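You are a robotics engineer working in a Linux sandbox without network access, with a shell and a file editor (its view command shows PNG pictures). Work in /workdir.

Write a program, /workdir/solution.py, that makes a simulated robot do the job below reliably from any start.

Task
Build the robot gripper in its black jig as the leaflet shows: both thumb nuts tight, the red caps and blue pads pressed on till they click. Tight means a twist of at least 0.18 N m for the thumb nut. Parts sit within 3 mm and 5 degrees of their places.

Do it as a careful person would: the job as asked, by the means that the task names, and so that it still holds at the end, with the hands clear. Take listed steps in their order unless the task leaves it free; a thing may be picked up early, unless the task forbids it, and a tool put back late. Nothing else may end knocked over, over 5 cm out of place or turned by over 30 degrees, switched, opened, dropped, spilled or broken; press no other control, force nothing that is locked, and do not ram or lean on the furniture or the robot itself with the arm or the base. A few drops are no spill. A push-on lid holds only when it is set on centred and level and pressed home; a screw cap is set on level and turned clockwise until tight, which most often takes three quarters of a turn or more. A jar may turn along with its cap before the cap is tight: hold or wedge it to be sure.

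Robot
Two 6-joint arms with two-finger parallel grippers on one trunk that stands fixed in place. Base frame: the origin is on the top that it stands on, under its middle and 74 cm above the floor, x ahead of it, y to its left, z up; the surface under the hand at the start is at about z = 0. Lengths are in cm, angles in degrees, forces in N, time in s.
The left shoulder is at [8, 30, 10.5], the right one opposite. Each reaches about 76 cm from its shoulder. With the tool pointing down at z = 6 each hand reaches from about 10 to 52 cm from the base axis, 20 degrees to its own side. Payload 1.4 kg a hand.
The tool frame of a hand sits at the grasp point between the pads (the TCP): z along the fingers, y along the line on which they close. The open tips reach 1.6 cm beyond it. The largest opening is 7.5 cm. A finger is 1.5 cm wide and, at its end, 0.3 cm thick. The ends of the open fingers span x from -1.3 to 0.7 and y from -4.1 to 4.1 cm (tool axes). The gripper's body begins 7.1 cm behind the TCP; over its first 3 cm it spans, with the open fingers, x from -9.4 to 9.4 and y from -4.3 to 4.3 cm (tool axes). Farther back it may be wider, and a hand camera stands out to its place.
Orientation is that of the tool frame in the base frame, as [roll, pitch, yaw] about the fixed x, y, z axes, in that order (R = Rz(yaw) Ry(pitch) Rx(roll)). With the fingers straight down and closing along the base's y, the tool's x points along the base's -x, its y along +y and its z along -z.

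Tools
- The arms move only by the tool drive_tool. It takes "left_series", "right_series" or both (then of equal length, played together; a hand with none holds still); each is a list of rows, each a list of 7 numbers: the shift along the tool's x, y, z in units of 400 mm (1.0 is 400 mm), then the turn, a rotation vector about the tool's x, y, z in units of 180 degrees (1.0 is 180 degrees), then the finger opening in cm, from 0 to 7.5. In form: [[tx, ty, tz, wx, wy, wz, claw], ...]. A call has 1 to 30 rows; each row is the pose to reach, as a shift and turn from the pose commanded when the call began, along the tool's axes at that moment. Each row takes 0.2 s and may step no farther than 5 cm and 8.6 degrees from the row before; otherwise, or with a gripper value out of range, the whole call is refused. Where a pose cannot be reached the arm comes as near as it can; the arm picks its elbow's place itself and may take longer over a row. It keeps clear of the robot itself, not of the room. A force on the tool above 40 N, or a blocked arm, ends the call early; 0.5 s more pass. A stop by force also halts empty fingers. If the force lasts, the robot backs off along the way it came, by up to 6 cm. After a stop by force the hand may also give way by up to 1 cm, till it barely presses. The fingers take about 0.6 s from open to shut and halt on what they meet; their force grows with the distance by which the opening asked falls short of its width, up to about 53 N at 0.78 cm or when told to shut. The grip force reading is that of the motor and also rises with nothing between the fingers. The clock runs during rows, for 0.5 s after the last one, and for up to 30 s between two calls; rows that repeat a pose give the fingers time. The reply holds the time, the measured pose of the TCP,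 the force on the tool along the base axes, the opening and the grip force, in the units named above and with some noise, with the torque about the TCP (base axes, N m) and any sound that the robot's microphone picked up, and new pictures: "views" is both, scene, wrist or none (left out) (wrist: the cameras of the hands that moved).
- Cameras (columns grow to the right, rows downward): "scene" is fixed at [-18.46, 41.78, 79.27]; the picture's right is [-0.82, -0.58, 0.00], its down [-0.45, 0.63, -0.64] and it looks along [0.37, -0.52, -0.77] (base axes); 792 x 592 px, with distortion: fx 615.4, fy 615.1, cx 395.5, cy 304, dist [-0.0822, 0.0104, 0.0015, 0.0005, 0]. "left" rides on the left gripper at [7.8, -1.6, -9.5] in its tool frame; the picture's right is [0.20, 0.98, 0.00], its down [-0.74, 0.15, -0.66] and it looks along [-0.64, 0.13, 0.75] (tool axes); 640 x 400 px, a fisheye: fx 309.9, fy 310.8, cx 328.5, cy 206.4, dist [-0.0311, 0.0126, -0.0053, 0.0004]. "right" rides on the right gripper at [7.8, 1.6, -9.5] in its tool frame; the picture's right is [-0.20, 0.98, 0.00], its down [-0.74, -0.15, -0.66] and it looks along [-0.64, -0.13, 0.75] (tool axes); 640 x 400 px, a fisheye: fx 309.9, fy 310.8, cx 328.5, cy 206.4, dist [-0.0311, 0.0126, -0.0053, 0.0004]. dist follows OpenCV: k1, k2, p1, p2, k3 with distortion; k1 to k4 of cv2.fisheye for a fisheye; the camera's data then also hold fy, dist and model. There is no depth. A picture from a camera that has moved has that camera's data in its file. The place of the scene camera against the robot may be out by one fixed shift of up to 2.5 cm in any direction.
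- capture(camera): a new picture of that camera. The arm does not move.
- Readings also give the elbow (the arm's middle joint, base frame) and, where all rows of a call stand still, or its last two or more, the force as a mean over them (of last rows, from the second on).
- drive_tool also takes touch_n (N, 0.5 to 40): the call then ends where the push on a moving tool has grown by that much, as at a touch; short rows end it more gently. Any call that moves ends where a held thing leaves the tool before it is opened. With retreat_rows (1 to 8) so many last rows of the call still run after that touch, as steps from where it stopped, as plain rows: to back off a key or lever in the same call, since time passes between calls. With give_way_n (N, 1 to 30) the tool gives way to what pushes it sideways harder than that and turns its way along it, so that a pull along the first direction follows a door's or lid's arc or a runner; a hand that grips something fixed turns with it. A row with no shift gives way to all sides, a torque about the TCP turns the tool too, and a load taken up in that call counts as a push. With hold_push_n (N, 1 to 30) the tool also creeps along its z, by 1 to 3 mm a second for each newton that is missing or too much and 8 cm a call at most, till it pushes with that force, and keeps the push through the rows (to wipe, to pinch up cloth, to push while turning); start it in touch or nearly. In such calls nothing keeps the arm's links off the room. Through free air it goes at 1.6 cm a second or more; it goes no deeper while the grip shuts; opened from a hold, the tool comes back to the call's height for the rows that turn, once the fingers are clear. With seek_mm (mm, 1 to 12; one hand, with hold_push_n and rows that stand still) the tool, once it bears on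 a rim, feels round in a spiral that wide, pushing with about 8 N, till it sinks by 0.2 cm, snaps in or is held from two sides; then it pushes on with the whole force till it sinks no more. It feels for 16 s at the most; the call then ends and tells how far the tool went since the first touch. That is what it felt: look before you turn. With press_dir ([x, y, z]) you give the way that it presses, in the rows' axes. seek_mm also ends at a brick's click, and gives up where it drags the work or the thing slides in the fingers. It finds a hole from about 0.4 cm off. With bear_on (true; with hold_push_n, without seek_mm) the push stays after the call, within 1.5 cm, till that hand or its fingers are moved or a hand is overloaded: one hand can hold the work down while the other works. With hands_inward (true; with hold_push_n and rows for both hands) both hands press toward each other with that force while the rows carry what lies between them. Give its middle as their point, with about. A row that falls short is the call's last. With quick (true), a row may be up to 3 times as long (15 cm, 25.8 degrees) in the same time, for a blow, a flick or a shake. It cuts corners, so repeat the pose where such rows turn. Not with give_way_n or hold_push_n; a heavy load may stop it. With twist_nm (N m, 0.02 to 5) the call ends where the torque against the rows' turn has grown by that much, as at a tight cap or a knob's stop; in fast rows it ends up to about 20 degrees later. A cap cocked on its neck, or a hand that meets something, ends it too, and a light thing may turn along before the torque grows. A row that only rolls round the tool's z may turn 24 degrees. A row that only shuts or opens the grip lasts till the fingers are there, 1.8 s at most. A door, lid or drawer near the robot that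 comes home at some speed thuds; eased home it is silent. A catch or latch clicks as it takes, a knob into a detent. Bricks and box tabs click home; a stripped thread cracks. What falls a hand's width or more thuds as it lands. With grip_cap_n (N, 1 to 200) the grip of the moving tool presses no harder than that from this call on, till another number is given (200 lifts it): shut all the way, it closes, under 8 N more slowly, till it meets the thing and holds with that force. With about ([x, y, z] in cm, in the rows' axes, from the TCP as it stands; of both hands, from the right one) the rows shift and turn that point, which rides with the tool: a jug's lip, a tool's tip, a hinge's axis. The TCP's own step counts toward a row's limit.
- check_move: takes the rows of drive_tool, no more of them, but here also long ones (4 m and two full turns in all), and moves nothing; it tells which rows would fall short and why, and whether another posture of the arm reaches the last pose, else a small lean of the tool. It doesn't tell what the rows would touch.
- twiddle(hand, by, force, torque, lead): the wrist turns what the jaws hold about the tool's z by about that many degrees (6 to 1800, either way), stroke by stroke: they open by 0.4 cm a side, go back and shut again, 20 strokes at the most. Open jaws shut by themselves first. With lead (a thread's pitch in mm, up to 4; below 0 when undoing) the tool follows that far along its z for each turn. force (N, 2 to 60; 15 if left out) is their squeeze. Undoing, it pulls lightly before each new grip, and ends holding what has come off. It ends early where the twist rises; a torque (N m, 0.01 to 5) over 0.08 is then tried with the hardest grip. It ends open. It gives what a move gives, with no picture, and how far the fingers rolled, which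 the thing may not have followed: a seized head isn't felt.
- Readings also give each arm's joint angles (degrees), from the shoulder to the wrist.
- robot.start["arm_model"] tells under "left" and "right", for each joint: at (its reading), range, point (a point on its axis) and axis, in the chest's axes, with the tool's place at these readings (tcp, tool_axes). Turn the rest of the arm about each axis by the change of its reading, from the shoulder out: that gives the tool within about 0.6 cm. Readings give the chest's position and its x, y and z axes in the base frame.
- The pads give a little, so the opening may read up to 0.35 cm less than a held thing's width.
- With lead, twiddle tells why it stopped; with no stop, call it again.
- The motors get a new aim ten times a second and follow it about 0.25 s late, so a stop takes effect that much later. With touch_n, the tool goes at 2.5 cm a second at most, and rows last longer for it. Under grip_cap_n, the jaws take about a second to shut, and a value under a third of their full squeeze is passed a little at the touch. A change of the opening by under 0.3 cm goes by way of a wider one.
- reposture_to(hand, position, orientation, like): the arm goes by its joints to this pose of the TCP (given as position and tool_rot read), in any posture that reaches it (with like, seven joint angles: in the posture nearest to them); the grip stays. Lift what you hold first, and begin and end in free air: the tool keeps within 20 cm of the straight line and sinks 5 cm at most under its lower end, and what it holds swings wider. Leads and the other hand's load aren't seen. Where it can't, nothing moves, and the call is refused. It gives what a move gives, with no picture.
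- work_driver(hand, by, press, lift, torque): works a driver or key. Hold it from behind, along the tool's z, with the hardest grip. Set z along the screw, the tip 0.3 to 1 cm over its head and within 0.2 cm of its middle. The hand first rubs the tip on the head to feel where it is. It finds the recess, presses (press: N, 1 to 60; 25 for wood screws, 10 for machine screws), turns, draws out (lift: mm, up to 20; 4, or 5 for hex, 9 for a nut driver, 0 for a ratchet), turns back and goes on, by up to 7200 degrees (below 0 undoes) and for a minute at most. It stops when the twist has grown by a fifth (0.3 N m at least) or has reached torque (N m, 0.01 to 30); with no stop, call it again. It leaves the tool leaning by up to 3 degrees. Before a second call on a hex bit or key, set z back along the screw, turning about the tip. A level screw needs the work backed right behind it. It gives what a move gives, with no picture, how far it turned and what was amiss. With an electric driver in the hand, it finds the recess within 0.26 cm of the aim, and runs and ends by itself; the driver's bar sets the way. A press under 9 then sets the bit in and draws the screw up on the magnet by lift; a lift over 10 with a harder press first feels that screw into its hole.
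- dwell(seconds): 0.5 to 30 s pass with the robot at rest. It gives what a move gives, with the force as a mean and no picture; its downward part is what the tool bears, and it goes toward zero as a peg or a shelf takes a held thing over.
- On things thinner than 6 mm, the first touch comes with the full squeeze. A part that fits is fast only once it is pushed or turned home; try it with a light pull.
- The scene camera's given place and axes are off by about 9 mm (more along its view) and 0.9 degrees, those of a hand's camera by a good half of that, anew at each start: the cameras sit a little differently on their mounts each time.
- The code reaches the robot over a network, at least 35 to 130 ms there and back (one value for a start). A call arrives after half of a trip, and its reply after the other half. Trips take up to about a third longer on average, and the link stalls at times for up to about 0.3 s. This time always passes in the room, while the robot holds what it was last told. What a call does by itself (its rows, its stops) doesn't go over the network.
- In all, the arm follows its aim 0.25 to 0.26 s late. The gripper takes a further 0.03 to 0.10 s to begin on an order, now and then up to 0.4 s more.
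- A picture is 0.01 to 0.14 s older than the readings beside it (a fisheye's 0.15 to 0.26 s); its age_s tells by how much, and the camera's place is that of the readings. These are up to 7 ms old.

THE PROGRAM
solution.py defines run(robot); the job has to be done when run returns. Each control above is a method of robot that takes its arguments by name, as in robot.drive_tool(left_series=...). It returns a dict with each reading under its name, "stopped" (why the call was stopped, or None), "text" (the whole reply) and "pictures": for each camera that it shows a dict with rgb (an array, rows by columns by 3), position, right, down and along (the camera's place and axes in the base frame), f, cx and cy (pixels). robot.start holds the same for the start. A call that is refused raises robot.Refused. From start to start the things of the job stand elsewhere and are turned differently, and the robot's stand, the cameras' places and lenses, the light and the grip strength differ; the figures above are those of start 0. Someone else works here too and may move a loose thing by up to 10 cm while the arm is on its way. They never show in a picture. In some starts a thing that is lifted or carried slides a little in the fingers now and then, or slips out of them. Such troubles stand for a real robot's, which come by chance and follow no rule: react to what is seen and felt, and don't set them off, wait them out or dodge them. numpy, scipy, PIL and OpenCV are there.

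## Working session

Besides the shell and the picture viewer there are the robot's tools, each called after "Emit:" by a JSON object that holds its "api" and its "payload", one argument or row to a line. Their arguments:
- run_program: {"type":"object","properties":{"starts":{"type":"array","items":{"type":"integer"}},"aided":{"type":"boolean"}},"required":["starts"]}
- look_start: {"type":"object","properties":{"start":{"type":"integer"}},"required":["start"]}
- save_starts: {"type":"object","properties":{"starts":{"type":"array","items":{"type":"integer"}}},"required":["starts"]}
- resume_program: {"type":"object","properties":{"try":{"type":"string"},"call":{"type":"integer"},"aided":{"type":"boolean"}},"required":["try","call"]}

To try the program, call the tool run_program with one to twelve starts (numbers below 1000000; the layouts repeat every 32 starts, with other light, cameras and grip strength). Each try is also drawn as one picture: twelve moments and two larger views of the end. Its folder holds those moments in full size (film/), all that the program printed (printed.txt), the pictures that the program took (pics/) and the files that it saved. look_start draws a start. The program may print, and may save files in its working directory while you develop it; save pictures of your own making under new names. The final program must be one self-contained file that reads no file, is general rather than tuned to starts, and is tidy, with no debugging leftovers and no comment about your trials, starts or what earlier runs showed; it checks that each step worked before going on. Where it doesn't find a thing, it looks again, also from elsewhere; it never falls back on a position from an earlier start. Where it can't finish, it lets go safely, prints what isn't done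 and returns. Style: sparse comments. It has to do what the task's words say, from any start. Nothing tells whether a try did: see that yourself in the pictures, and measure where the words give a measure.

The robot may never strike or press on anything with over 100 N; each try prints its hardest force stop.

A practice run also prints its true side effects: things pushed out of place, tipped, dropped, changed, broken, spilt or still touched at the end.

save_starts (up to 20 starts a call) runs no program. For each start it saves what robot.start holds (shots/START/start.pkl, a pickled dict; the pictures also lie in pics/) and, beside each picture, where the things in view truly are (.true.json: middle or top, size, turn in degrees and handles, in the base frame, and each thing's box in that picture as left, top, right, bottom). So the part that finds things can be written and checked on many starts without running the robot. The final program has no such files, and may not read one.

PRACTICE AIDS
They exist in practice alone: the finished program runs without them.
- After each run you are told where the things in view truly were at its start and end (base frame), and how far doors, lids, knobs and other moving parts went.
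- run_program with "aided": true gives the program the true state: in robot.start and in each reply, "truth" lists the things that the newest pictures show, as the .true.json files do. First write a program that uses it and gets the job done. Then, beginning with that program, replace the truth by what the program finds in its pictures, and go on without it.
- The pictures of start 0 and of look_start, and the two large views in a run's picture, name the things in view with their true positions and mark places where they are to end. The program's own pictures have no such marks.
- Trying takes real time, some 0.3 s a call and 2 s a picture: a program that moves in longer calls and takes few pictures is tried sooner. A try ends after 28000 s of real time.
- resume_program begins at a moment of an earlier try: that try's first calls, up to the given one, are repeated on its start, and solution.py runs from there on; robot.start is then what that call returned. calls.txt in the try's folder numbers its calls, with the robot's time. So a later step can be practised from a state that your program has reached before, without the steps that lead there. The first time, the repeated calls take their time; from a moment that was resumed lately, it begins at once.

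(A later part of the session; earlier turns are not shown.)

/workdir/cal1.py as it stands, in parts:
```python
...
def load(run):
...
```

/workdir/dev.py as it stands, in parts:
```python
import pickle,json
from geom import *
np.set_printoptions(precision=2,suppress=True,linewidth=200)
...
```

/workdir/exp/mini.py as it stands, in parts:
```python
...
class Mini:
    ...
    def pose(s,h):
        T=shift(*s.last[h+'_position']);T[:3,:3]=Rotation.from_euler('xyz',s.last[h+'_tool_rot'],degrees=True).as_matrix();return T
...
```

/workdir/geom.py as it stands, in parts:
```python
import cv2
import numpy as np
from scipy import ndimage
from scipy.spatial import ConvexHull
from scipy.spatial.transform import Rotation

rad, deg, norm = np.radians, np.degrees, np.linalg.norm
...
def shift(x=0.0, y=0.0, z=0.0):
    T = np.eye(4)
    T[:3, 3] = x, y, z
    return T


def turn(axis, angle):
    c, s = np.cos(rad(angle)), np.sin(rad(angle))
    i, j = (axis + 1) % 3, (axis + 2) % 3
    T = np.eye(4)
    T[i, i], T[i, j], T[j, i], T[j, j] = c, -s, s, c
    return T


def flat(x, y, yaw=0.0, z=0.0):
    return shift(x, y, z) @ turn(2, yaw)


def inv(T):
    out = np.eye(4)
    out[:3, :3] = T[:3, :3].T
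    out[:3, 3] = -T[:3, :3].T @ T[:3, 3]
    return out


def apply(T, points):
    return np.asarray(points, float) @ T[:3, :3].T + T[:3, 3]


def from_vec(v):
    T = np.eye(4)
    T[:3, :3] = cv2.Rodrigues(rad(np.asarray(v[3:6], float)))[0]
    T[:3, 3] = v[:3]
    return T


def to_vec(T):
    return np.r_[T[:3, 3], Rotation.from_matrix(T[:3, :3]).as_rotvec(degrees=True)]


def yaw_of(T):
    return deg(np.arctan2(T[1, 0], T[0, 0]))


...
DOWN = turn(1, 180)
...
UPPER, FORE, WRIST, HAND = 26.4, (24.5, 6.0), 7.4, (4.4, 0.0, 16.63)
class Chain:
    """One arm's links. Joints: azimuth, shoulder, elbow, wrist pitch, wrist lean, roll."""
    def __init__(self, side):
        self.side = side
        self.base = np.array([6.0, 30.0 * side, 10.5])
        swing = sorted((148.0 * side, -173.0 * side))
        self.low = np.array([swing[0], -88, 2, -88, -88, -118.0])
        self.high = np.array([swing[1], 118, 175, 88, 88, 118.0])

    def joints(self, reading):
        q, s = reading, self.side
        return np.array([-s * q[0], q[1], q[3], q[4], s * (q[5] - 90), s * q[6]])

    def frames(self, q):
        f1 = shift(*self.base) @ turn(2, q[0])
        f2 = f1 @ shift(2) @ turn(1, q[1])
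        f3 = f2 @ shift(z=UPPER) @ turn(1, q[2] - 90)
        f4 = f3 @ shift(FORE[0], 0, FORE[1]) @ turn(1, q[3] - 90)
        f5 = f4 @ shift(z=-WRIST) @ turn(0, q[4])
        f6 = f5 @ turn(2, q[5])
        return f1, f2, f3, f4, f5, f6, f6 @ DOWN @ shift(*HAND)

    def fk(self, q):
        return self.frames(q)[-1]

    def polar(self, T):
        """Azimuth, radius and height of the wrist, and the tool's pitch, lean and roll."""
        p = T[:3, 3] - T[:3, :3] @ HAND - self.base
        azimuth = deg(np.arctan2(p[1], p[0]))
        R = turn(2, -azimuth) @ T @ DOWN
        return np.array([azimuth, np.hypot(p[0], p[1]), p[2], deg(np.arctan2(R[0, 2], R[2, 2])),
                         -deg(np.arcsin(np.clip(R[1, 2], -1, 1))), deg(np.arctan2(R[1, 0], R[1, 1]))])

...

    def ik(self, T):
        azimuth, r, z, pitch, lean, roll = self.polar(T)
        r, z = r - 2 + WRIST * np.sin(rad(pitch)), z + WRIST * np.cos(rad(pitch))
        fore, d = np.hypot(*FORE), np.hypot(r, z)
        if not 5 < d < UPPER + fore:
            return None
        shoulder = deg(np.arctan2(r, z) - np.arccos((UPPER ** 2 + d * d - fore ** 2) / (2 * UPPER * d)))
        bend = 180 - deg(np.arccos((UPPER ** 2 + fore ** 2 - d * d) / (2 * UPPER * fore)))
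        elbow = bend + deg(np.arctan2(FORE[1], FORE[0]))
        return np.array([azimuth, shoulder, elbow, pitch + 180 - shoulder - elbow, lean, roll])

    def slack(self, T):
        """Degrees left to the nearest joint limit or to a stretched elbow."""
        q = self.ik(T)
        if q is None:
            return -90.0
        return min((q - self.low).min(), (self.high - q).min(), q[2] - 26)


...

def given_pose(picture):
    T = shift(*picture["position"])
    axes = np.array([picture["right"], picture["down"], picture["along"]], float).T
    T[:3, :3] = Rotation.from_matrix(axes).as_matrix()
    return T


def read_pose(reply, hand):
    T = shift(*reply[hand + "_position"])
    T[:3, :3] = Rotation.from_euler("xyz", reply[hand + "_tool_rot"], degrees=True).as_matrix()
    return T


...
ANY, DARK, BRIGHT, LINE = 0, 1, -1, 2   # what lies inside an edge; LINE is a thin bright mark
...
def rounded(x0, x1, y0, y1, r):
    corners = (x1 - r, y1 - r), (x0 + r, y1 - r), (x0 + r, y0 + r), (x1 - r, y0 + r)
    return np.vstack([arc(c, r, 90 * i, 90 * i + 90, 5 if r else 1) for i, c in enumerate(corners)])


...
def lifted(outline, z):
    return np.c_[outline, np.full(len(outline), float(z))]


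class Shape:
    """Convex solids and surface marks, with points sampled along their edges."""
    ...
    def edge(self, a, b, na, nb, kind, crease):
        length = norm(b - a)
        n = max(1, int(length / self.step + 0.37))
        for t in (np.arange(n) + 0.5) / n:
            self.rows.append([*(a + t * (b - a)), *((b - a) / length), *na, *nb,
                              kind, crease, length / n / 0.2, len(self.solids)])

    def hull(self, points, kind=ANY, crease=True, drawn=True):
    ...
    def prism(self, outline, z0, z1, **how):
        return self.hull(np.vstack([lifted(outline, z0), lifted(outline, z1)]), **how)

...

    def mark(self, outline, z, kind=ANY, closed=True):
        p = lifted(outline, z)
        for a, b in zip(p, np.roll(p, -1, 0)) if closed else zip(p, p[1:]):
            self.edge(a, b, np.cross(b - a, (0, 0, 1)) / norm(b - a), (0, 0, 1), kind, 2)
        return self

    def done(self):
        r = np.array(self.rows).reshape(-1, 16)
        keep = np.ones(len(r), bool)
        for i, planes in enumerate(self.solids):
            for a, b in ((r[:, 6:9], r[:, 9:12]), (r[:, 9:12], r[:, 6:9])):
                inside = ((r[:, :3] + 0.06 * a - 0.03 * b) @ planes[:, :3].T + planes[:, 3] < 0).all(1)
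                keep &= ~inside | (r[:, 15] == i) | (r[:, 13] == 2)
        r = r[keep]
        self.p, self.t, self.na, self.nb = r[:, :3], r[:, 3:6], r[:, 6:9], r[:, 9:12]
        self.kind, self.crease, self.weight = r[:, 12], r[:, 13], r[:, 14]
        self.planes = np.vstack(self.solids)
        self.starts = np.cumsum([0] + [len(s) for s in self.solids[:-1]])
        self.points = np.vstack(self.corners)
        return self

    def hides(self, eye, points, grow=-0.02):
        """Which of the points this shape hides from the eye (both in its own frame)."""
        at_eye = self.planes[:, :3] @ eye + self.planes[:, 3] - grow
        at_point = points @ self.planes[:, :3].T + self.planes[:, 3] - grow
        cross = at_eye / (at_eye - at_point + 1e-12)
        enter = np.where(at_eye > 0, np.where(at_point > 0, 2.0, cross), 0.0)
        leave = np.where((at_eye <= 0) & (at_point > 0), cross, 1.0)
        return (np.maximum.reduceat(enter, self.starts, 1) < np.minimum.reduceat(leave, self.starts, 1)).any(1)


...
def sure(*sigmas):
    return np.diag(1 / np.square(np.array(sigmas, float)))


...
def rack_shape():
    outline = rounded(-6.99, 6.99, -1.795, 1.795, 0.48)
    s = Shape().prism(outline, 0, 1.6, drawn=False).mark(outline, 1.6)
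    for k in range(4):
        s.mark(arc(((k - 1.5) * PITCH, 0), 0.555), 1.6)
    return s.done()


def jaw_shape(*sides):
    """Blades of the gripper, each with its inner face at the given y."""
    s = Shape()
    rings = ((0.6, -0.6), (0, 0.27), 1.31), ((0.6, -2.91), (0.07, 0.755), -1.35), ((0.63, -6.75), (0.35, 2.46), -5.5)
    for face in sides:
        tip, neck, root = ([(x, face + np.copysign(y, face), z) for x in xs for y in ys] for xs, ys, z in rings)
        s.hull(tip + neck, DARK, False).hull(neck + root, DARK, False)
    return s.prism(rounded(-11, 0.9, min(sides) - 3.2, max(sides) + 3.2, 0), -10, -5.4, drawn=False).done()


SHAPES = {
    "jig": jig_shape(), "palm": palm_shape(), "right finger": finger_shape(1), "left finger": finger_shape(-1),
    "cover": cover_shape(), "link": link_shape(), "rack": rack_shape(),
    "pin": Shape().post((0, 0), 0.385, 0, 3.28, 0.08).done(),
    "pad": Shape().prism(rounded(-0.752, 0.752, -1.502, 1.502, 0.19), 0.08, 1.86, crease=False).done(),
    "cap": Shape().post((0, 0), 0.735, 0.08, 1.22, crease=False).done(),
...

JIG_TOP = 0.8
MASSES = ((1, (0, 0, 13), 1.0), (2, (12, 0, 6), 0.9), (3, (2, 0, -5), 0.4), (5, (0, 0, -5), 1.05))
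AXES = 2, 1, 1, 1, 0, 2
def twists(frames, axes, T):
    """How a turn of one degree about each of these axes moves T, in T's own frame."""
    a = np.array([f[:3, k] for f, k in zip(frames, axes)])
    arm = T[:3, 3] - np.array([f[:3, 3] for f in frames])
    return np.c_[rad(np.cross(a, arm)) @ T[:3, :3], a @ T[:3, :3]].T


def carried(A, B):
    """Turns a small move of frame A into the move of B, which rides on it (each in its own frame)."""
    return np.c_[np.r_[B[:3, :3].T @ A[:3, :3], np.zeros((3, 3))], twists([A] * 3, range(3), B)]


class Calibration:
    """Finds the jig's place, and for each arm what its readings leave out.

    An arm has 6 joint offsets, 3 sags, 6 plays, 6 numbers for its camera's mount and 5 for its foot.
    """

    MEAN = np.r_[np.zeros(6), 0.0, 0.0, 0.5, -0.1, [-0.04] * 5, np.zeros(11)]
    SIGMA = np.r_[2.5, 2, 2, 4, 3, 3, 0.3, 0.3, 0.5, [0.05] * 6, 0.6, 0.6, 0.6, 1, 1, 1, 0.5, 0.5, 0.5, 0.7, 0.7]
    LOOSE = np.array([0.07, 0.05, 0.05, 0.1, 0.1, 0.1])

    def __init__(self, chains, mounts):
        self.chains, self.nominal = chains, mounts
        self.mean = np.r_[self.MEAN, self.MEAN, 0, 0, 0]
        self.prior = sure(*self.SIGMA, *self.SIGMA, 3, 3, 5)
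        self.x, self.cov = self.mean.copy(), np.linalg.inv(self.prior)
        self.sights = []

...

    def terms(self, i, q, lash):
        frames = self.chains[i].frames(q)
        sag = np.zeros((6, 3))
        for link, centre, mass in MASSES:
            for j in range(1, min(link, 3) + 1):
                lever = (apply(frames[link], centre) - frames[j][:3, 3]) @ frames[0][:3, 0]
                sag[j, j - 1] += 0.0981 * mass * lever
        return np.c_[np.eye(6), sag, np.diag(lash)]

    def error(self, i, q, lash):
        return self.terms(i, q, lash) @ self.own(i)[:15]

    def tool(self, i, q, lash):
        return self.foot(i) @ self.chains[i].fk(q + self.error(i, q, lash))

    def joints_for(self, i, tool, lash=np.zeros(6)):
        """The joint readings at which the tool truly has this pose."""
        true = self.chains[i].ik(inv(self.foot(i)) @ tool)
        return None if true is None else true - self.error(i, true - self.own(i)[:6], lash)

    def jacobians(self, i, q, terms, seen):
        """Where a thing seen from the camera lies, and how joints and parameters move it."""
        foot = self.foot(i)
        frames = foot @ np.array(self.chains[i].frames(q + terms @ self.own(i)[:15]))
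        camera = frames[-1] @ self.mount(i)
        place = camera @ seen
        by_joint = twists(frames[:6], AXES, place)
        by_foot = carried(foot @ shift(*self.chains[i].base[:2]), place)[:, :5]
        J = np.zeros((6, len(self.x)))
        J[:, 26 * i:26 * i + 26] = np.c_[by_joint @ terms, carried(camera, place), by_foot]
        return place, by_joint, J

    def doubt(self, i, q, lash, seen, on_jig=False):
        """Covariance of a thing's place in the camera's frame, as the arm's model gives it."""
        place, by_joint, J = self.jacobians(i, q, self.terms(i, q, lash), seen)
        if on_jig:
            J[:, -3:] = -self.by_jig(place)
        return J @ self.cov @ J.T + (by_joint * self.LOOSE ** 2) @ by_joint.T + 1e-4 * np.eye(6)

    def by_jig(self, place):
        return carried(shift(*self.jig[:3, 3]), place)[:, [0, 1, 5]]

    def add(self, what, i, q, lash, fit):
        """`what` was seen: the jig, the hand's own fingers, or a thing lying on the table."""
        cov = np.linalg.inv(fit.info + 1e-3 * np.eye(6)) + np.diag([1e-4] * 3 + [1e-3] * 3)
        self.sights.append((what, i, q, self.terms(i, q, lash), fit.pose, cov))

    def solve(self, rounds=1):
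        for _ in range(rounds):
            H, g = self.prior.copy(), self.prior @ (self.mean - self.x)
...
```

View /workdir/v/a.png

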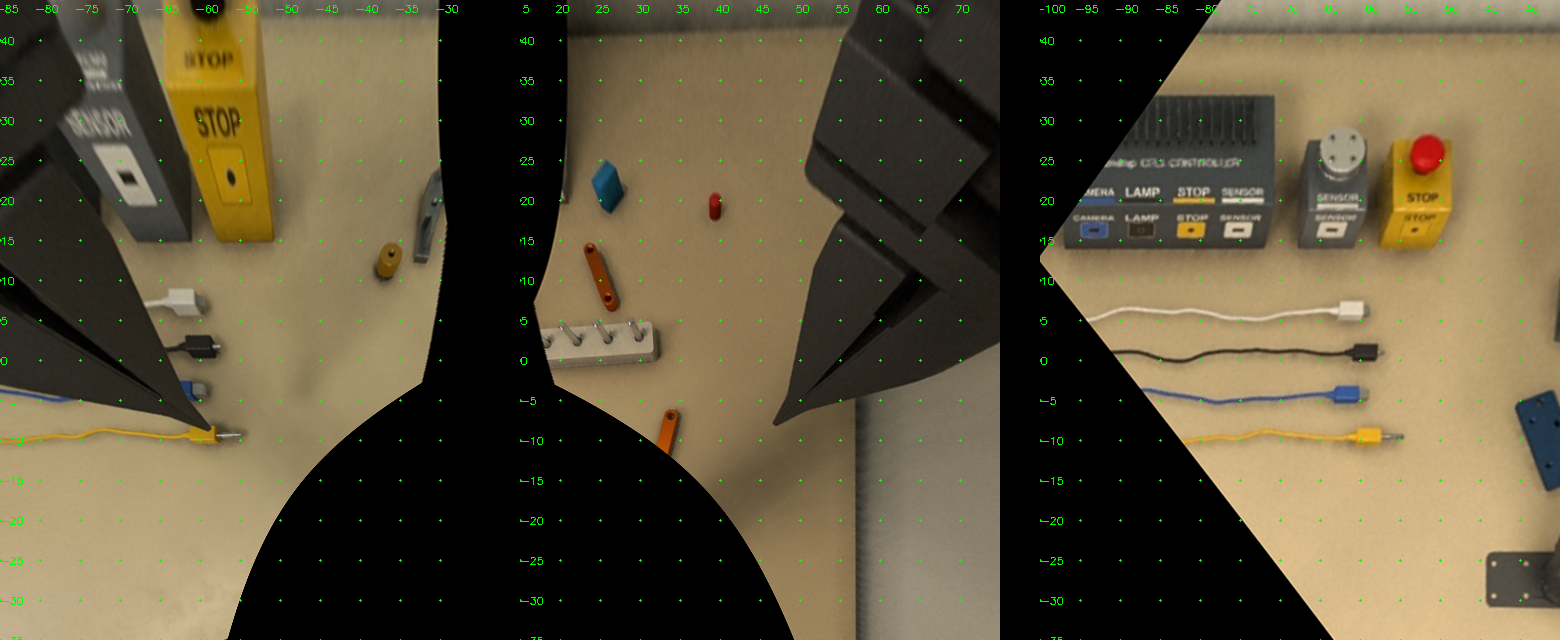

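```bash
cd /workdir && cp geom.py geom_old.py && sed -i 's/^from geom import/from geom_old import/' dev.py && python - <<'EOF'
s=open('src/e_calib.py').read()
s=s.replace('JIG_TOP = 0.8\n','JIG = shift(z=0.8)\n')
s=s.replace('''    """Finds the jig's place, and for each arm what its readings leave out.

    An arm has 6 joint offsets, 3 sags, 6 plays, 6 numbers for its camera's mount and 5 for its foot.
    """''','''    """Finds where the robot stands in the jig's frame, and for each arm what its readings leave out.

    An arm has 6 joint offsets, 3 sags, 6 plays, 6 numbers for its camera's mount and 5 for its foot.
    """''')
a=s.index('    def __init__(self, chains, mounts)');b=s.index('    def terms(')
s=s[:a]+'''    def __init__(self):
        self.chains = Chain(1), Chain(-1)
        self.mean = np.r_[self.MEAN, self.MEAN, 0, 0, 0]
        self.prior = sure(*self.SIGMA, *self.SIGMA, 3, 3, 5)
        self.cov, self.sights = np.linalg.inv(self.prior), []
        self.adopt(self.mean.copy())

    def own(self, i):
        return self.x[26 * i:26 * i + 26]

    def adopt(self, x):
        self.x, self.stand = x, flat(*x[-3:])
        self.mounts = [camera_mount(1 - 2 * i) @ from_vec(self.own(i)[15:21]) for i in (0, 1)]
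        bases = [shift(*chain.base[:2]) for chain in self.chains]
        self.feet = [self.stand @ b @ from_vec(np.r_[self.own(i)[21:], 0]) @ inv(b) for i, b in enumerate(bases)]

    def expect_jig(self, pose):
        """Start from this place of the jig in the robot's base frame."""
        stand = inv(flat(*pose[:2, 3], yaw_of(pose)))
        self.mean[-3:] = *stand[:2, 3], yaw_of(stand)
        self.adopt(np.r_[self.x[:-3], self.mean[-3:]])

'''+s[b:]
a=s.index('    def error(')
s=s[:a]+'''    def error(self, i, q, lash):
        return self.terms(i, q, lash) @ self.own(i)[:15]

    def tool(self, i, q, lash):
        return self.feet[i] @ self.chains[i].fk(q + self.error(i, q, lash))

    def joints_for(self, i, tool, lash=np.zeros(6)):
        """The joint readings at which the tool truly has this pose."""
        true = self.chains[i].ik(inv(self.feet[i]) @ tool)
        return None if true is None else true - self.error(i, true - self.own(i)[:6], lash)

    def jacobians(self, i, q, terms, seen):
        """Where a thing seen from the camera lies, and how joints and parameters move it."""
        frames = self.feet[i] @ self.chains[i].frames(q + terms @ self.own(i)[:15])
        camera = frames[-1] @ self.mounts[i]
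        place = camera @ seen
        by_joint = twists(frames[:6], AXES, place)
        by_foot = carried(self.feet[i] @ shift(*self.chains[i].base[:2]), place)[:, :5]
        J = np.zeros((6, len(self.x)))
        J[:, 26 * i:26 * i + 26] = np.c_[by_joint @ terms, carried(camera, place), by_foot]
        J[:, -3:] = carried(shift(*self.stand[:3, 3]), place)[:, [0, 1, 5]]
        return place, (by_joint * self.LOOSE ** 2) @ by_joint.T, J

    def doubt(self, i, q, lash, seen):
        """Covariance of a thing's place in the camera's frame, as the arm's model gives it."""
        _, loose, J = self.jacobians(i, q, self.terms(i, q, lash), seen)
        return J @ self.cov @ J.T + loose + 1e-4 * np.eye(6)

    def learn(self, what, i, q, lash, fit):
        """`what` was seen: the jig, the hand's own jaws, or a thing lying on the table."""
        cov = np.linalg.inv(fit.info + 1e-3 * np.eye(6)) + np.diag([4e-4] * 3 + [4e-3] * 3)
        self.sights.append((what, i, q, self.terms(i, q, lash), fit.pose, cov))
        for _ in range(2 if len(self.sights) < 8 else 1):
            H = self.improve()
        if len(self.sights) >= 36:
            self.prior, self.mean, self.sights = H, self.x.copy(), []

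    def improve(self):
        H, g = self.prior.copy(), self.prior @ (self.mean - self.x)
        for what, i, q, terms, seen, cov in self.sights:
            place, loose, J = self.jacobians(i, q, terms, seen)
            rows = slice(0, 6)
            if what == "jaws":
                J *= np.isin(np.arange(len(self.x)) - 26 * i, range(15, 21))
                gap = to_vec(inv(self.mounts[i] @ seen))
            elif what == "jig":
                cov, gap = cov + loose, to_vec(inv(place) @ JIG)
            else:
                rows = slice(2, 5)
                cov, gap = 2 * cov + loose, to_vec(inv(place) @ flat(*place[:2, 3], yaw_of(place)))
            J, gap, cov = J[rows], gap[rows], cov[rows, rows]
            W = np.linalg.inv(cov) / (1 + gap @ np.linalg.solve(cov + J @ self.cov @ J.T, gap) / 25)
            H += J.T @ W @ J
            g += J.T @ W @ gap
        self.cov = np.linalg.inv(H)
        self.adopt(self.x + self.cov @ g)
        return H
'''
open('src/e_calib.py','w').write(s)

s=open('src/b_cam.py').read()
s=s.replace('''def given_pose(picture):
    T = shift(*picture["position"])
    axes = np.array([picture["right"], picture["down"], picture["along"]], float).T
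    T[:3, :3] = Rotation.from_matrix(axes).as_matrix()
    return T
''','''def camera_pose(position, right, along):
    T = shift(*position)
    T[:3, :3] = Rotation.from_matrix(np.array([right, np.cross(along, right), along], float).T).as_matrix()
    return T


def camera_mount(side):
    return camera_pose((7.8, -1.6 * side, -9.4), (0.2028 * side, 0.9792, 0), (-0.6433, 0.1333 * side, 0.7539))
''')
open('src/b_cam.py','w').write(s)
s=open('src/c_edges.py').read()
s=s.replace('given_pose(picture)','camera_pose(picture["position"], picture["right"], picture["along"])')
s=s.replace('''    def hides(self''','''    def distance(self, points):
        """A lower bound of each point's distance from the shape; below zero inside it."""
        return np.maximum.reduceat(points @ self.planes[:, :3].T + self.planes[:, 3], self.starts, 1).min(1)

    def hides(self''')
s=s.replace('''        self.points = np.vstack(self.corners)
''','''        self.points = np.vstack(self.corners)
        self.centre = (self.points.min(0) + self.points.max(0)) / 2
        self.radius = norm(self.points - self.centre, axis=1).max()
''')
s=s.replace('''    def mark(self, outline, z, kind=ANY, closed=True):
        p = lifted(outline, z)
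        for a, b in zip(p, np.roll(p, -1, 0)) if closed else zip(p, p[1:]):
            self.edge(a, b, np.cross(b - a, (0, 0, 1)) / norm(b - a), (0, 0, 1), kind, 2)
''','''    def mark(self, outline, z, kind=ANY, closed=True, plane=np.eye(4)):
        p, up = apply(plane, lifted(outline, z)), plane[:3, 2]
        for a, b in zip(p, np.roll(p, -1, 0)) if closed else zip(p, p[1:]):
            self.edge(a, b, np.cross(b - a, up) / norm(b - a), up, kind, 2)
''')
open('src/c_edges.py','w').write(s)
s=open('src/a_geom.py').read()
s=s.replace("return f1, f2, f3, f4, f5, f6, f6 @ DOWN @ shift(*HAND)","return np.array([f1, f2, f3, f4, f5, f6, f6 @ DOWN @ shift(*HAND)])")
a=s.index('    def polar(');
s=s[:a]+'''    def ik(self, T):
        p = T[:3, 3] - T[:3, :3] @ HAND - self.base
        azimuth = deg(np.arctan2(p[1], p[0]))
        R = turn(2, -azimuth) @ T @ DOWN
        pitch = np.arctan2(R[0, 2], R[2, 2])
        lean, roll = -np.arcsin(np.clip(R[1, 2], -1, 1)), np.arctan2(R[1, 0], R[1, 1])
        r, z = np.hypot(p[0], p[1]) - 2 + WRIST * np.sin(pitch), p[2] + WRIST * np.cos(pitch)
        fore, d = np.hypot(*FORE), np.hypot(r, z)
        if not 5 < d < UPPER + fore:
            return None
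        shoulder = np.arctan2(r, z) - np.arccos((UPPER ** 2 + d * d - fore ** 2) / (2 * UPPER * d))
        elbow = np.pi - np.arccos((UPPER ** 2 + fore ** 2 - d * d) / (2 * UPPER * fore)) + np.arctan2(FORE[1], FORE[0])
        return np.r_[azimuth, deg([shoulder, elbow, pitch + np.pi - shoulder - elbow, lean, roll])]

    def slack(self, q):
        """Degrees left to the nearest joint limit or to a stretched elbow."""
        return -90.0 if q is None else min((q - self.low).min(), (self.high - q).min(), q[2] - 26)
'''
a=s.index('    def joints(');b=s.index('    def frames(')
s=s[:a]+s[b:]
s=s.replace("        self.side = side\n","")
s=s.replace("import cv2\n","from functools import lru_cache\n\nimport cv2\n").replace("from scipy.spatial.transform","from scipy.spatial.distance import cdist\nfrom scipy.spatial.transform")
open('src/a_geom.py','w').write(s)

s=open('src/d_models.py').read()
a=s.index('def jaw_shape');b=s.index('SHAPES = {')
s=s[:a]+'''def leaflet_shape(half=21.0):
    s = Shape(1.0).hull([(x, y, z) for x in (-half, half) for y, z in ((0, 0), (15, 26), (20, 0))], drawn=False)
    face = turn(0, 60)
    s.mark(rounded(-half, half, 0, 30, 0), 0.05, plane=face)
    s.mark(rounded(10.78, 19.56, 1.54, 11.6, 0), 0.05, DARK, plane=face)
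    for left in (-19.6, 18.8), (-9.5, 17.5), (0.5, 17.6), (10.6, 17.7), (-19.6, 4.3), (-9.5, 4.1), (0.5, 5.7):
        s.mark(np.add(left, [(0, 0), (5.9, -1.85), (9, 2.8), (3.1, 4.65)]), 0.05, DARK, plane=face)
    return s.done()


@lru_cache(None)
def jaw_shape(opening):
    s = Shape()
    rings = ((0.6, -0.6), (0, 0.27), 1.31), ((0.6, -2.91), (0.07, 0.755), -1.35), ((0.63, -6.75), (0.35, 2.46), -5.5)
    for m in (1, -1):
        tip, neck, root = ([(x, m * (opening / 2 + y), z) for x in xs for y in ys] for xs, ys, z in rings)
        s.hull(tip + neck, DARK, False).hull(neck + root, DARK, False)
    half = max(4.4, opening / 2 + 3)
    return s.prism(rounded(-11, 0.9, -half, half, 0), -10, -5.3, drawn=False).done()


'''+s[b:]
s=s.replace('"rack": rack_shape(),','"rack": rack_shape(), "leaflet": leaflet_shape(),')
open('src/d_models.py','w').write(s)
EOF
cat > src/f_arms.py <<'EOF'


# ---------------------------------------------------------------- the bench and the arms

TIP = 1.45     # how far the fingertips reach beyond the TCP
ALOFT = 6.6    # whatever travels stays this high over the table
OPEN = 7.5

# Balls round the arm: link, centre and radius. The first seven lie next to its foot.
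LINK_BALLS = np.array([
    (0, 0, 0, -6, 4.2), (0, 1.5, 0, 0, 4.8), *((1, 0, 0, z, 3.8) for z in (6, 11, 16)), (1, 0, 0, 21, 4.8),
    (1, 0, 0, 26.4, 5.3), (2, 4, 0, 5, 5), *((2, x, 0, 6, 3.5) for x in (10, 15, 20)), (2, 24.5, 0, 6, 4.3),
    (3, 4, 0, -6, 4), (4, 0, 0, 0, 4), (6, -4.4, 0, -12, 3.8), (6, 8.4, 0, -10.2, 3.0), (6, 3, 0, -12.5, 2.5),
    *((6, x, y, -7.6, 2.2) for x in (-9, -6, -3, -0.8) for y in (-2.4, 2.4))])
JAW_BALLS = np.array([*((x, 1.3, -5.8, 1.5) for x in (-9.3, -6.5, -3.5, -0.6)), (-4.3, 0.8, -4, 1.1),
                      (-2.2, 0.5, -2.2, 1.0), (-0.4, 0.7, -3, 1.2), (-0.4, 0.2, -0.6, 0.9), (0, 0.1, 0.8, 0.65)])
POLE_BALLS = np.array([(0, 0, 2, 5.3), (0, 0, 7, 4.3), *((-z / 3, 0, 7 + z, 3) for z in range(4, 60, 4))])


class Trouble(Exception):
    """A step did not work out; it may be tried again."""


class Thing:
    def __init__(self, kind, pose, quality=0.0):
        self.kind, self.shape, self.pose, self.quality = kind, SHAPES[kind], pose, quality

    @property
    def centre(self):
        return apply(self.pose, self.shape.centre)


class Bench:
    """What stands where, in the jig's frame with z = 0 on the table."""

    FREE = np.array([(-50, -32), (50, 30)])     # where parts are looked for
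    BOUNDS = (Shape().prism(rounded(55, 99, -99, 99, 0), -9, 99, drawn=False)
              .prism(rounded(-199, 99, 39, 99, 0), -9, 99, drawn=False)
              .prism(rounded(-199, -49, 12, 99, 0), -9, 13, drawn=False).done())

    def __init__(self):
        self.loose, self.built = [], []
        self.jig = Thing("jig", JIG)
        self.leaflet = Thing("leaflet", flat(-1, 17.5))
        self.leaflet.shape = leaflet_shape(29.0)    # kept wide until it has been seen

    def distance(self, points):
        return np.minimum(self.BOUNDS.distance(points), self.leaflet.shape.distance(apply(inv(self.leaflet.pose), points)))

    def near(self, point, reach, but=()):
        return [t for t in self.loose + self.built if t not in but and norm(t.centre - point) < reach + t.shape.radius]

    def gap(self, shape, pose, others):
        """How far a shape at this pose stays from the other things."""
        gaps = [9.0]
        for thing in others:
            between = inv(thing.pose) @ pose
            gaps += [thing.shape.distance(apply(between, shape.p)).min(),
                     shape.distance(apply(inv(between), thing.shape.p)).min()]
        return min(gaps)


class Arm:
    """Moves one arm by true poses in the jig's frame."""

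    def __init__(self, robot, index, cal, bench):
        self.robot, self.index, self.cal, self.bench = robot, index, cal, bench
        self.name, self.chain = ("left", "right")[index], cal.chains[index]
        self.other = self.held = None   # `held` is a Thing posed in the tool's frame
        self.opening, self.trim, self.lash = OPEN, np.eye(4), np.zeros(6)
        self.q = self.chain.ik(read_pose(robot.start, self.name))
        self.note(robot.start)

    def note(self, reply):
        self.reply, self.reading = reply, read_pose(reply, self.name)
        self.width = reply[self.name + "_grip_width"]
        self.follow(self.chain.ik(self.reading))

    def follow(self, q):
        self.lash, self.q = np.clip(self.lash + (q - self.q) / 0.15, -1, 1), q

    @property
    def tool(self):
        return self.trim @ self.cal.tool(self.index, self.q, self.lash)

    @property
    def mount(self):
        return self.cal.mounts[self.index]

    @property
    def foot(self):
        return apply(self.cal.feet[self.index], self.chain.base)

    def solve(self, tool, slack=2.5):
        q = self.cal.joints_for(self.index, inv(self.trim) @ tool, self.lash)
        return q if self.chain.slack(q) >= slack else None

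    # -- keeping clear

    def balls(self, q, opening, held=None):
        frames = self.cal.feet[self.index] @ self.chain.frames(q + self.cal.own(self.index)[:6])
        f = frames[LINK_BALLS[:, 0].astype(int)]
        links = np.c_[np.einsum("nij,nj->ni", f[:, :3, :3], LINK_BALLS[:, 1:4]) + f[:, :3, 3], LINK_BALLS[:, 4]]
        jaw = JAW_BALLS + (0, opening / 2, 0, 0)
        hand = [jaw, jaw * (1, -1, 1, 1)]
        if held:
            points = held.shape.points[::max(1, len(held.shape.points) // 24)]
            hand.append(np.c_[apply(held.pose, points), np.full(len(points), 0.1)])
        hand = np.vstack(hand)
        return np.vstack([links, np.c_[apply(frames[-1], hand[:, :3]), hand[:, 3]]])

    def surroundings(self):
        pole = np.c_[apply(self.cal.stand, POLE_BALLS[:, :3]), POLE_BALLS[:, 3]]
        return np.vstack([pole, self.other.balls(self.other.q, self.other.width)])

    def room(self, q, opening, held, around):
        """The arm's least distance from the room and the robot, and the height of its hand."""
        balls = self.balls(q, opening, held)
        own, hand, moving = balls[:7], balls[13:], balls[2:]
        gaps = [(self.bench.distance(moving[:, :3]) - moving[:, 3]).min()]
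        gaps += [(cdist(a[:, :3], b[:, :3]) - a[:, 3:] - b[:, 3]).min() for a, b in ((moving, around), (hand, own))]
        return min(gaps), (hand[:, 2] - hand[:, 3]).min()

    def aloft(self, tool, opening, held, around, margin=0.8):
        """Joints that put the hand at travelling height over this pose, leaning it if need be."""
        out = tool[:3, 3] - self.foot
        across = np.array([out[1], -out[0], 0]) / np.hypot(*out[:2])
        for lean in (0, 6, 12, 18, 25, 33):
            T = shift(*tool[:3, 3]) @ from_vec(np.r_[0, 0, 0, lean * across]) @ shift(*-tool[:3, 3]) @ tool
            q = self.solve(T)
            if q is not None:
                q = self.solve(shift(z=max(0, ALOFT + 0.6 - self.room(q, opening, held, around)[1])) @ T)
            if q is not None and self.room(q, opening, held, around)[0] >= margin:
                return q
        return None

    def route(self, start, end, opening):
        """Joint waypoints from start to end that keep the arm clear and aloft."""
        around, rng = self.surroundings(), np.random.default_rng(0)
        ends = np.array([self.room(q, opening, self.held, around) for q in (start, end)])
        least = np.minimum(ends.min(0) - 0.2, (2.0, ALOFT))

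        def clear(a, b):
            steps = rng.permutation(np.linspace(0, 1, int(abs(b - a) @ (1, 1, 1, 0.6, 0.5, 0.3) / 4) + 3)[1:])
            return all((self.room(a + t * (b - a), opening, self.held, around) >= least).all() for t in steps)

        if clear(start, end):
            return [end]
        for attempt in range(240):
            t = np.sort(rng.uniform(0, 1, (2, 6)), 0)[:1 + attempt % 2]
            scatter = rng.normal(size=6) * (3, 6, 6, 6, 2, 4) * (1 + attempt / 30) - (0, min(4 + attempt / 3, 30), 0, 0, 0, 0)
            vias = np.clip(start + t * (end - start) + scatter, self.chain.low + (3, 3, 30, 3, 3, 3), self.chain.high - 3)
            way = [start, *vias, end]
            if all(clear(a, b) for a, b in zip(way, way[1:])):
                return way[1:]
        raise Trouble("no clear way for the %s arm" % self.name)

    # -- moving

    def drive(self, poses, opening=None, look=False, **how):
        """Plays poses, given as the readings would have them; returns why it stopped early, if it did."""
        self.opening = self.opening if opening is None else float(np.clip(opening, 0, OPEN))
        poses, origin = list(poses) + [poses[-1]] * 2 * look, self.reading
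        while poses:
            part, poses = poses[:30], poses[30:]
            rows = [[*map(float, to_vec(inv(origin) @ T) / (40, 40, 40, 180, 180, 180)), self.opening] for T in part]
            views = "wrist" if look and not poses else "none"
            reply = self.robot.drive_tool(**{self.name + "_series": rows}, views=views, **how)
            self.note(reply)
            self.other.note(reply)
            origin = part[-1]
            if reply["stopped"]:
                return reply["stopped"]
        return None

    def play(self, way, speed=4.0, **how):
        """Goes through joint waypoints at `speed` cm a row, easing in and out."""
        dense = [self.q]
        for q in way:
            dense += list(np.linspace(dense[-1], q, int(abs(q - dense[-1]).max() / 3) + 2)[1:])
        poses = [self.chain.fk(q) for q in dense]
        steps = np.array([to_vec(inv(a) @ b) for a, b in zip(poses, poses[1:])])
        clock = np.r_[0, np.cumsum(np.maximum(norm(steps[:, :3], axis=1) / speed, norm(steps[:, 3:], axis=1) / 7.2) + 1e-9)]
        rows = int(np.ceil(clock[-1])) + (clock[-1] > 1.5)
        pace = np.ones(rows)
        pace[[0, -1]] = 0.5 if rows > 2 else 1
        ticks = np.cumsum(pace) / pace.sum() * clock[-1]
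        path = np.array([np.interp(ticks, clock, column) for column in np.transpose(dense)]).T
        self.q, self.lash = self.q, np.where(abs(path[-1] - dense[-2]) > 1, np.sign(path[-1] - dense[-2]), self.lash)
        return self.drive([self.chain.fk(q) for q in path], **how)

    def line(self, start, end):
        step = to_vec(inv(start) @ end)
        way = [self.solve(start @ from_vec(t * step), 0.5) for t in np.linspace(0, 1, int(norm(step[:3])) + 2)[1:]]
        if any(q is None for q in way):
            raise Trouble("out of the %s arm's reach" % self.name)
        return way

    def move(self, tool, speed=1.5, **how):
        return self.play(self.line(self.tool, tool), speed, **how)

    def travel(self, tool, opening=None, look=False):
        """Rises, goes round whatever is in the way and comes down to this pose."""
        self.trim = np.eye(4)
        width = self.width if self.held or opening is None else max(self.width, opening)
        around, last = self.surroundings(), self.solve(tool, 0.5)
        up, over = self.aloft(self.tool, width, self.held, around, -9), self.aloft(tool, width, self.held, around, 0)
        if last is None or over is None:
            raise Trouble("out of the %s arm's reach" % self.name)
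        up = self.q if up is None else up
        stop = self.play([up, *self.route(up, over, width), last], opening=opening, look=look)
        if stop:
            raise Trouble(stop)
EOF
cat src/[a-f]_*.py > geom.py && python -c "import geom"; python - <<'EOF'
import pickle
st,log=pickle.load(open('/workdir/runs/007_start9/log.pkl','rb'))
print(log[3][3]['text']);print({k:v for k,v in log[3][3].items() if k not in('text','pictures')})
EOF
grep -rh "reach\|body" runs/*/printed.txt | head -5; head -5 runs/007_start9/calls.txt; ls runs/007_start9/pics | head -5
```

```text
time: 8.9
left_position: [39.73, 29.64, 11.86]
left_tool_rot: [-179.8, -1.2, 180.0]
left_contact_force: [0.0, 0.0, 0.0]
left_mean force: [0.08, -0.18, 0.06]
left_torque: [0.03, 0.0, -0.02]
left_grip_width: 7.5
left_finger_force: 0.0
left_joint angles: [0.4, 25.7, 0.0, 74.6, 80.9, 89.8, 0.5]
left_elbow: [19.5, 29.91, 34.31]
right_position: [31.27, 1.15, 9.92]
right_tool_rot: [177.1, 3.8, 155.6]
right_contact_force: [0.9, 0.1, 0.7]
right_mean force: [-0.21, 0.05, 0.09]
right_torque: [0.0, 0.05, 0.02]
right_grip_width: 7.5
right_finger_force: 0.1
right_joint angles: [46.1, 28.3, 0.0, 74.5, 73.2, 92.6, 70.4]
right_elbow: [16.08, -19.51, 33.69]
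right joints allow a turn about the tool's z of: [40.0, -200.0]
chest position: [-0.01, 0.01, 10.48]
chest axes: [[1.0, 0.0, 0.0], [0.0, 1.0, 0.0], [0.0, 0.0, 1.0]]
{'stopped': None, 'time': 8.9, 'left_position': [39.73, 29.64, 11.86], 'left_tool_rot': [-179.8, -1.2, 180.0], 'left_contact_force': [0.0, 0.0, 0.0], 'left_mean force': [0.08, -0.18, 0.06], 'left_torque': [0.03, 0.0, -0.02], 'left_grip_width': 7.5, 'left_finger_force': 0.0, 'left_joint angles': [0.4, 25.7, 0.0, 74.6, 80.9, 89.8, 0.5], 'left_elbow': [19.5, 29.91, 34.31], 'right_position': [31.27, 1.15, 9.92], 'right_tool_rot': [177.1, 3.8, 155.6], 'right_contact_force': [0.9, 0.1, 0.7], 'right_mean force': [-0.21, 0.05, 0.09], 'right_torque': [0.0, 0.05, 0.02], 'right_grip_width': 7.5, 'right_finger_force': 0.1, 'right_joint angles': [46.1, 28.3, 0.0, 74.5, 73.2, 92.6, 70.4], 'right_elbow': [16.08, -19.51, 33.69], "right joints allow a turn about the tool's z of": [40.0, -200.0], 'chest position': [-0.01, 0.01, 10.48], 'chest axes': [[1.0, 0.0, 0.0], [0.0, 1.0, 0.0], [0.0, 0.0, 1.0]]}
right hand out of reach, approached as far as the arm can: row 3 (row 3: joint 4 at its end (1 is at the shoulder); short by 2.6 cm and 0.0 degrees)
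right hand out of reach, approached as far as the arm can: row 1 (row 1: joint 4 at its end (1 is at the shoulder); short by 2.2 cm and 0.0 degrees)
right hand out of reach, approached as far as the arm can: row 2 (row 2: joint 4 at its end (1 is at the shoulder); short by 1.8 cm and 1.0 degrees)
right hand out of reach, approached as far as the arm can: row 2 (row 2: joint 4 at its end (1 is at the shoulder); short by 3.1 cm and 2.0 degrees)
right hand out of reach, approached as far as the arm can: row 4 (row 4: joint 4 at its end (1 is at the shoulder); short by 2.9 cm and 1.0 degrees)
1 1.6 s drive_tool
2 5.4 s drive_tool
3 7.2 s drive_tool
4 8.9 s drive_tool
5 10.5 s drive_tool
000_left.json
000_left.png
000_right.json
000_right.png
000_scene.json
```

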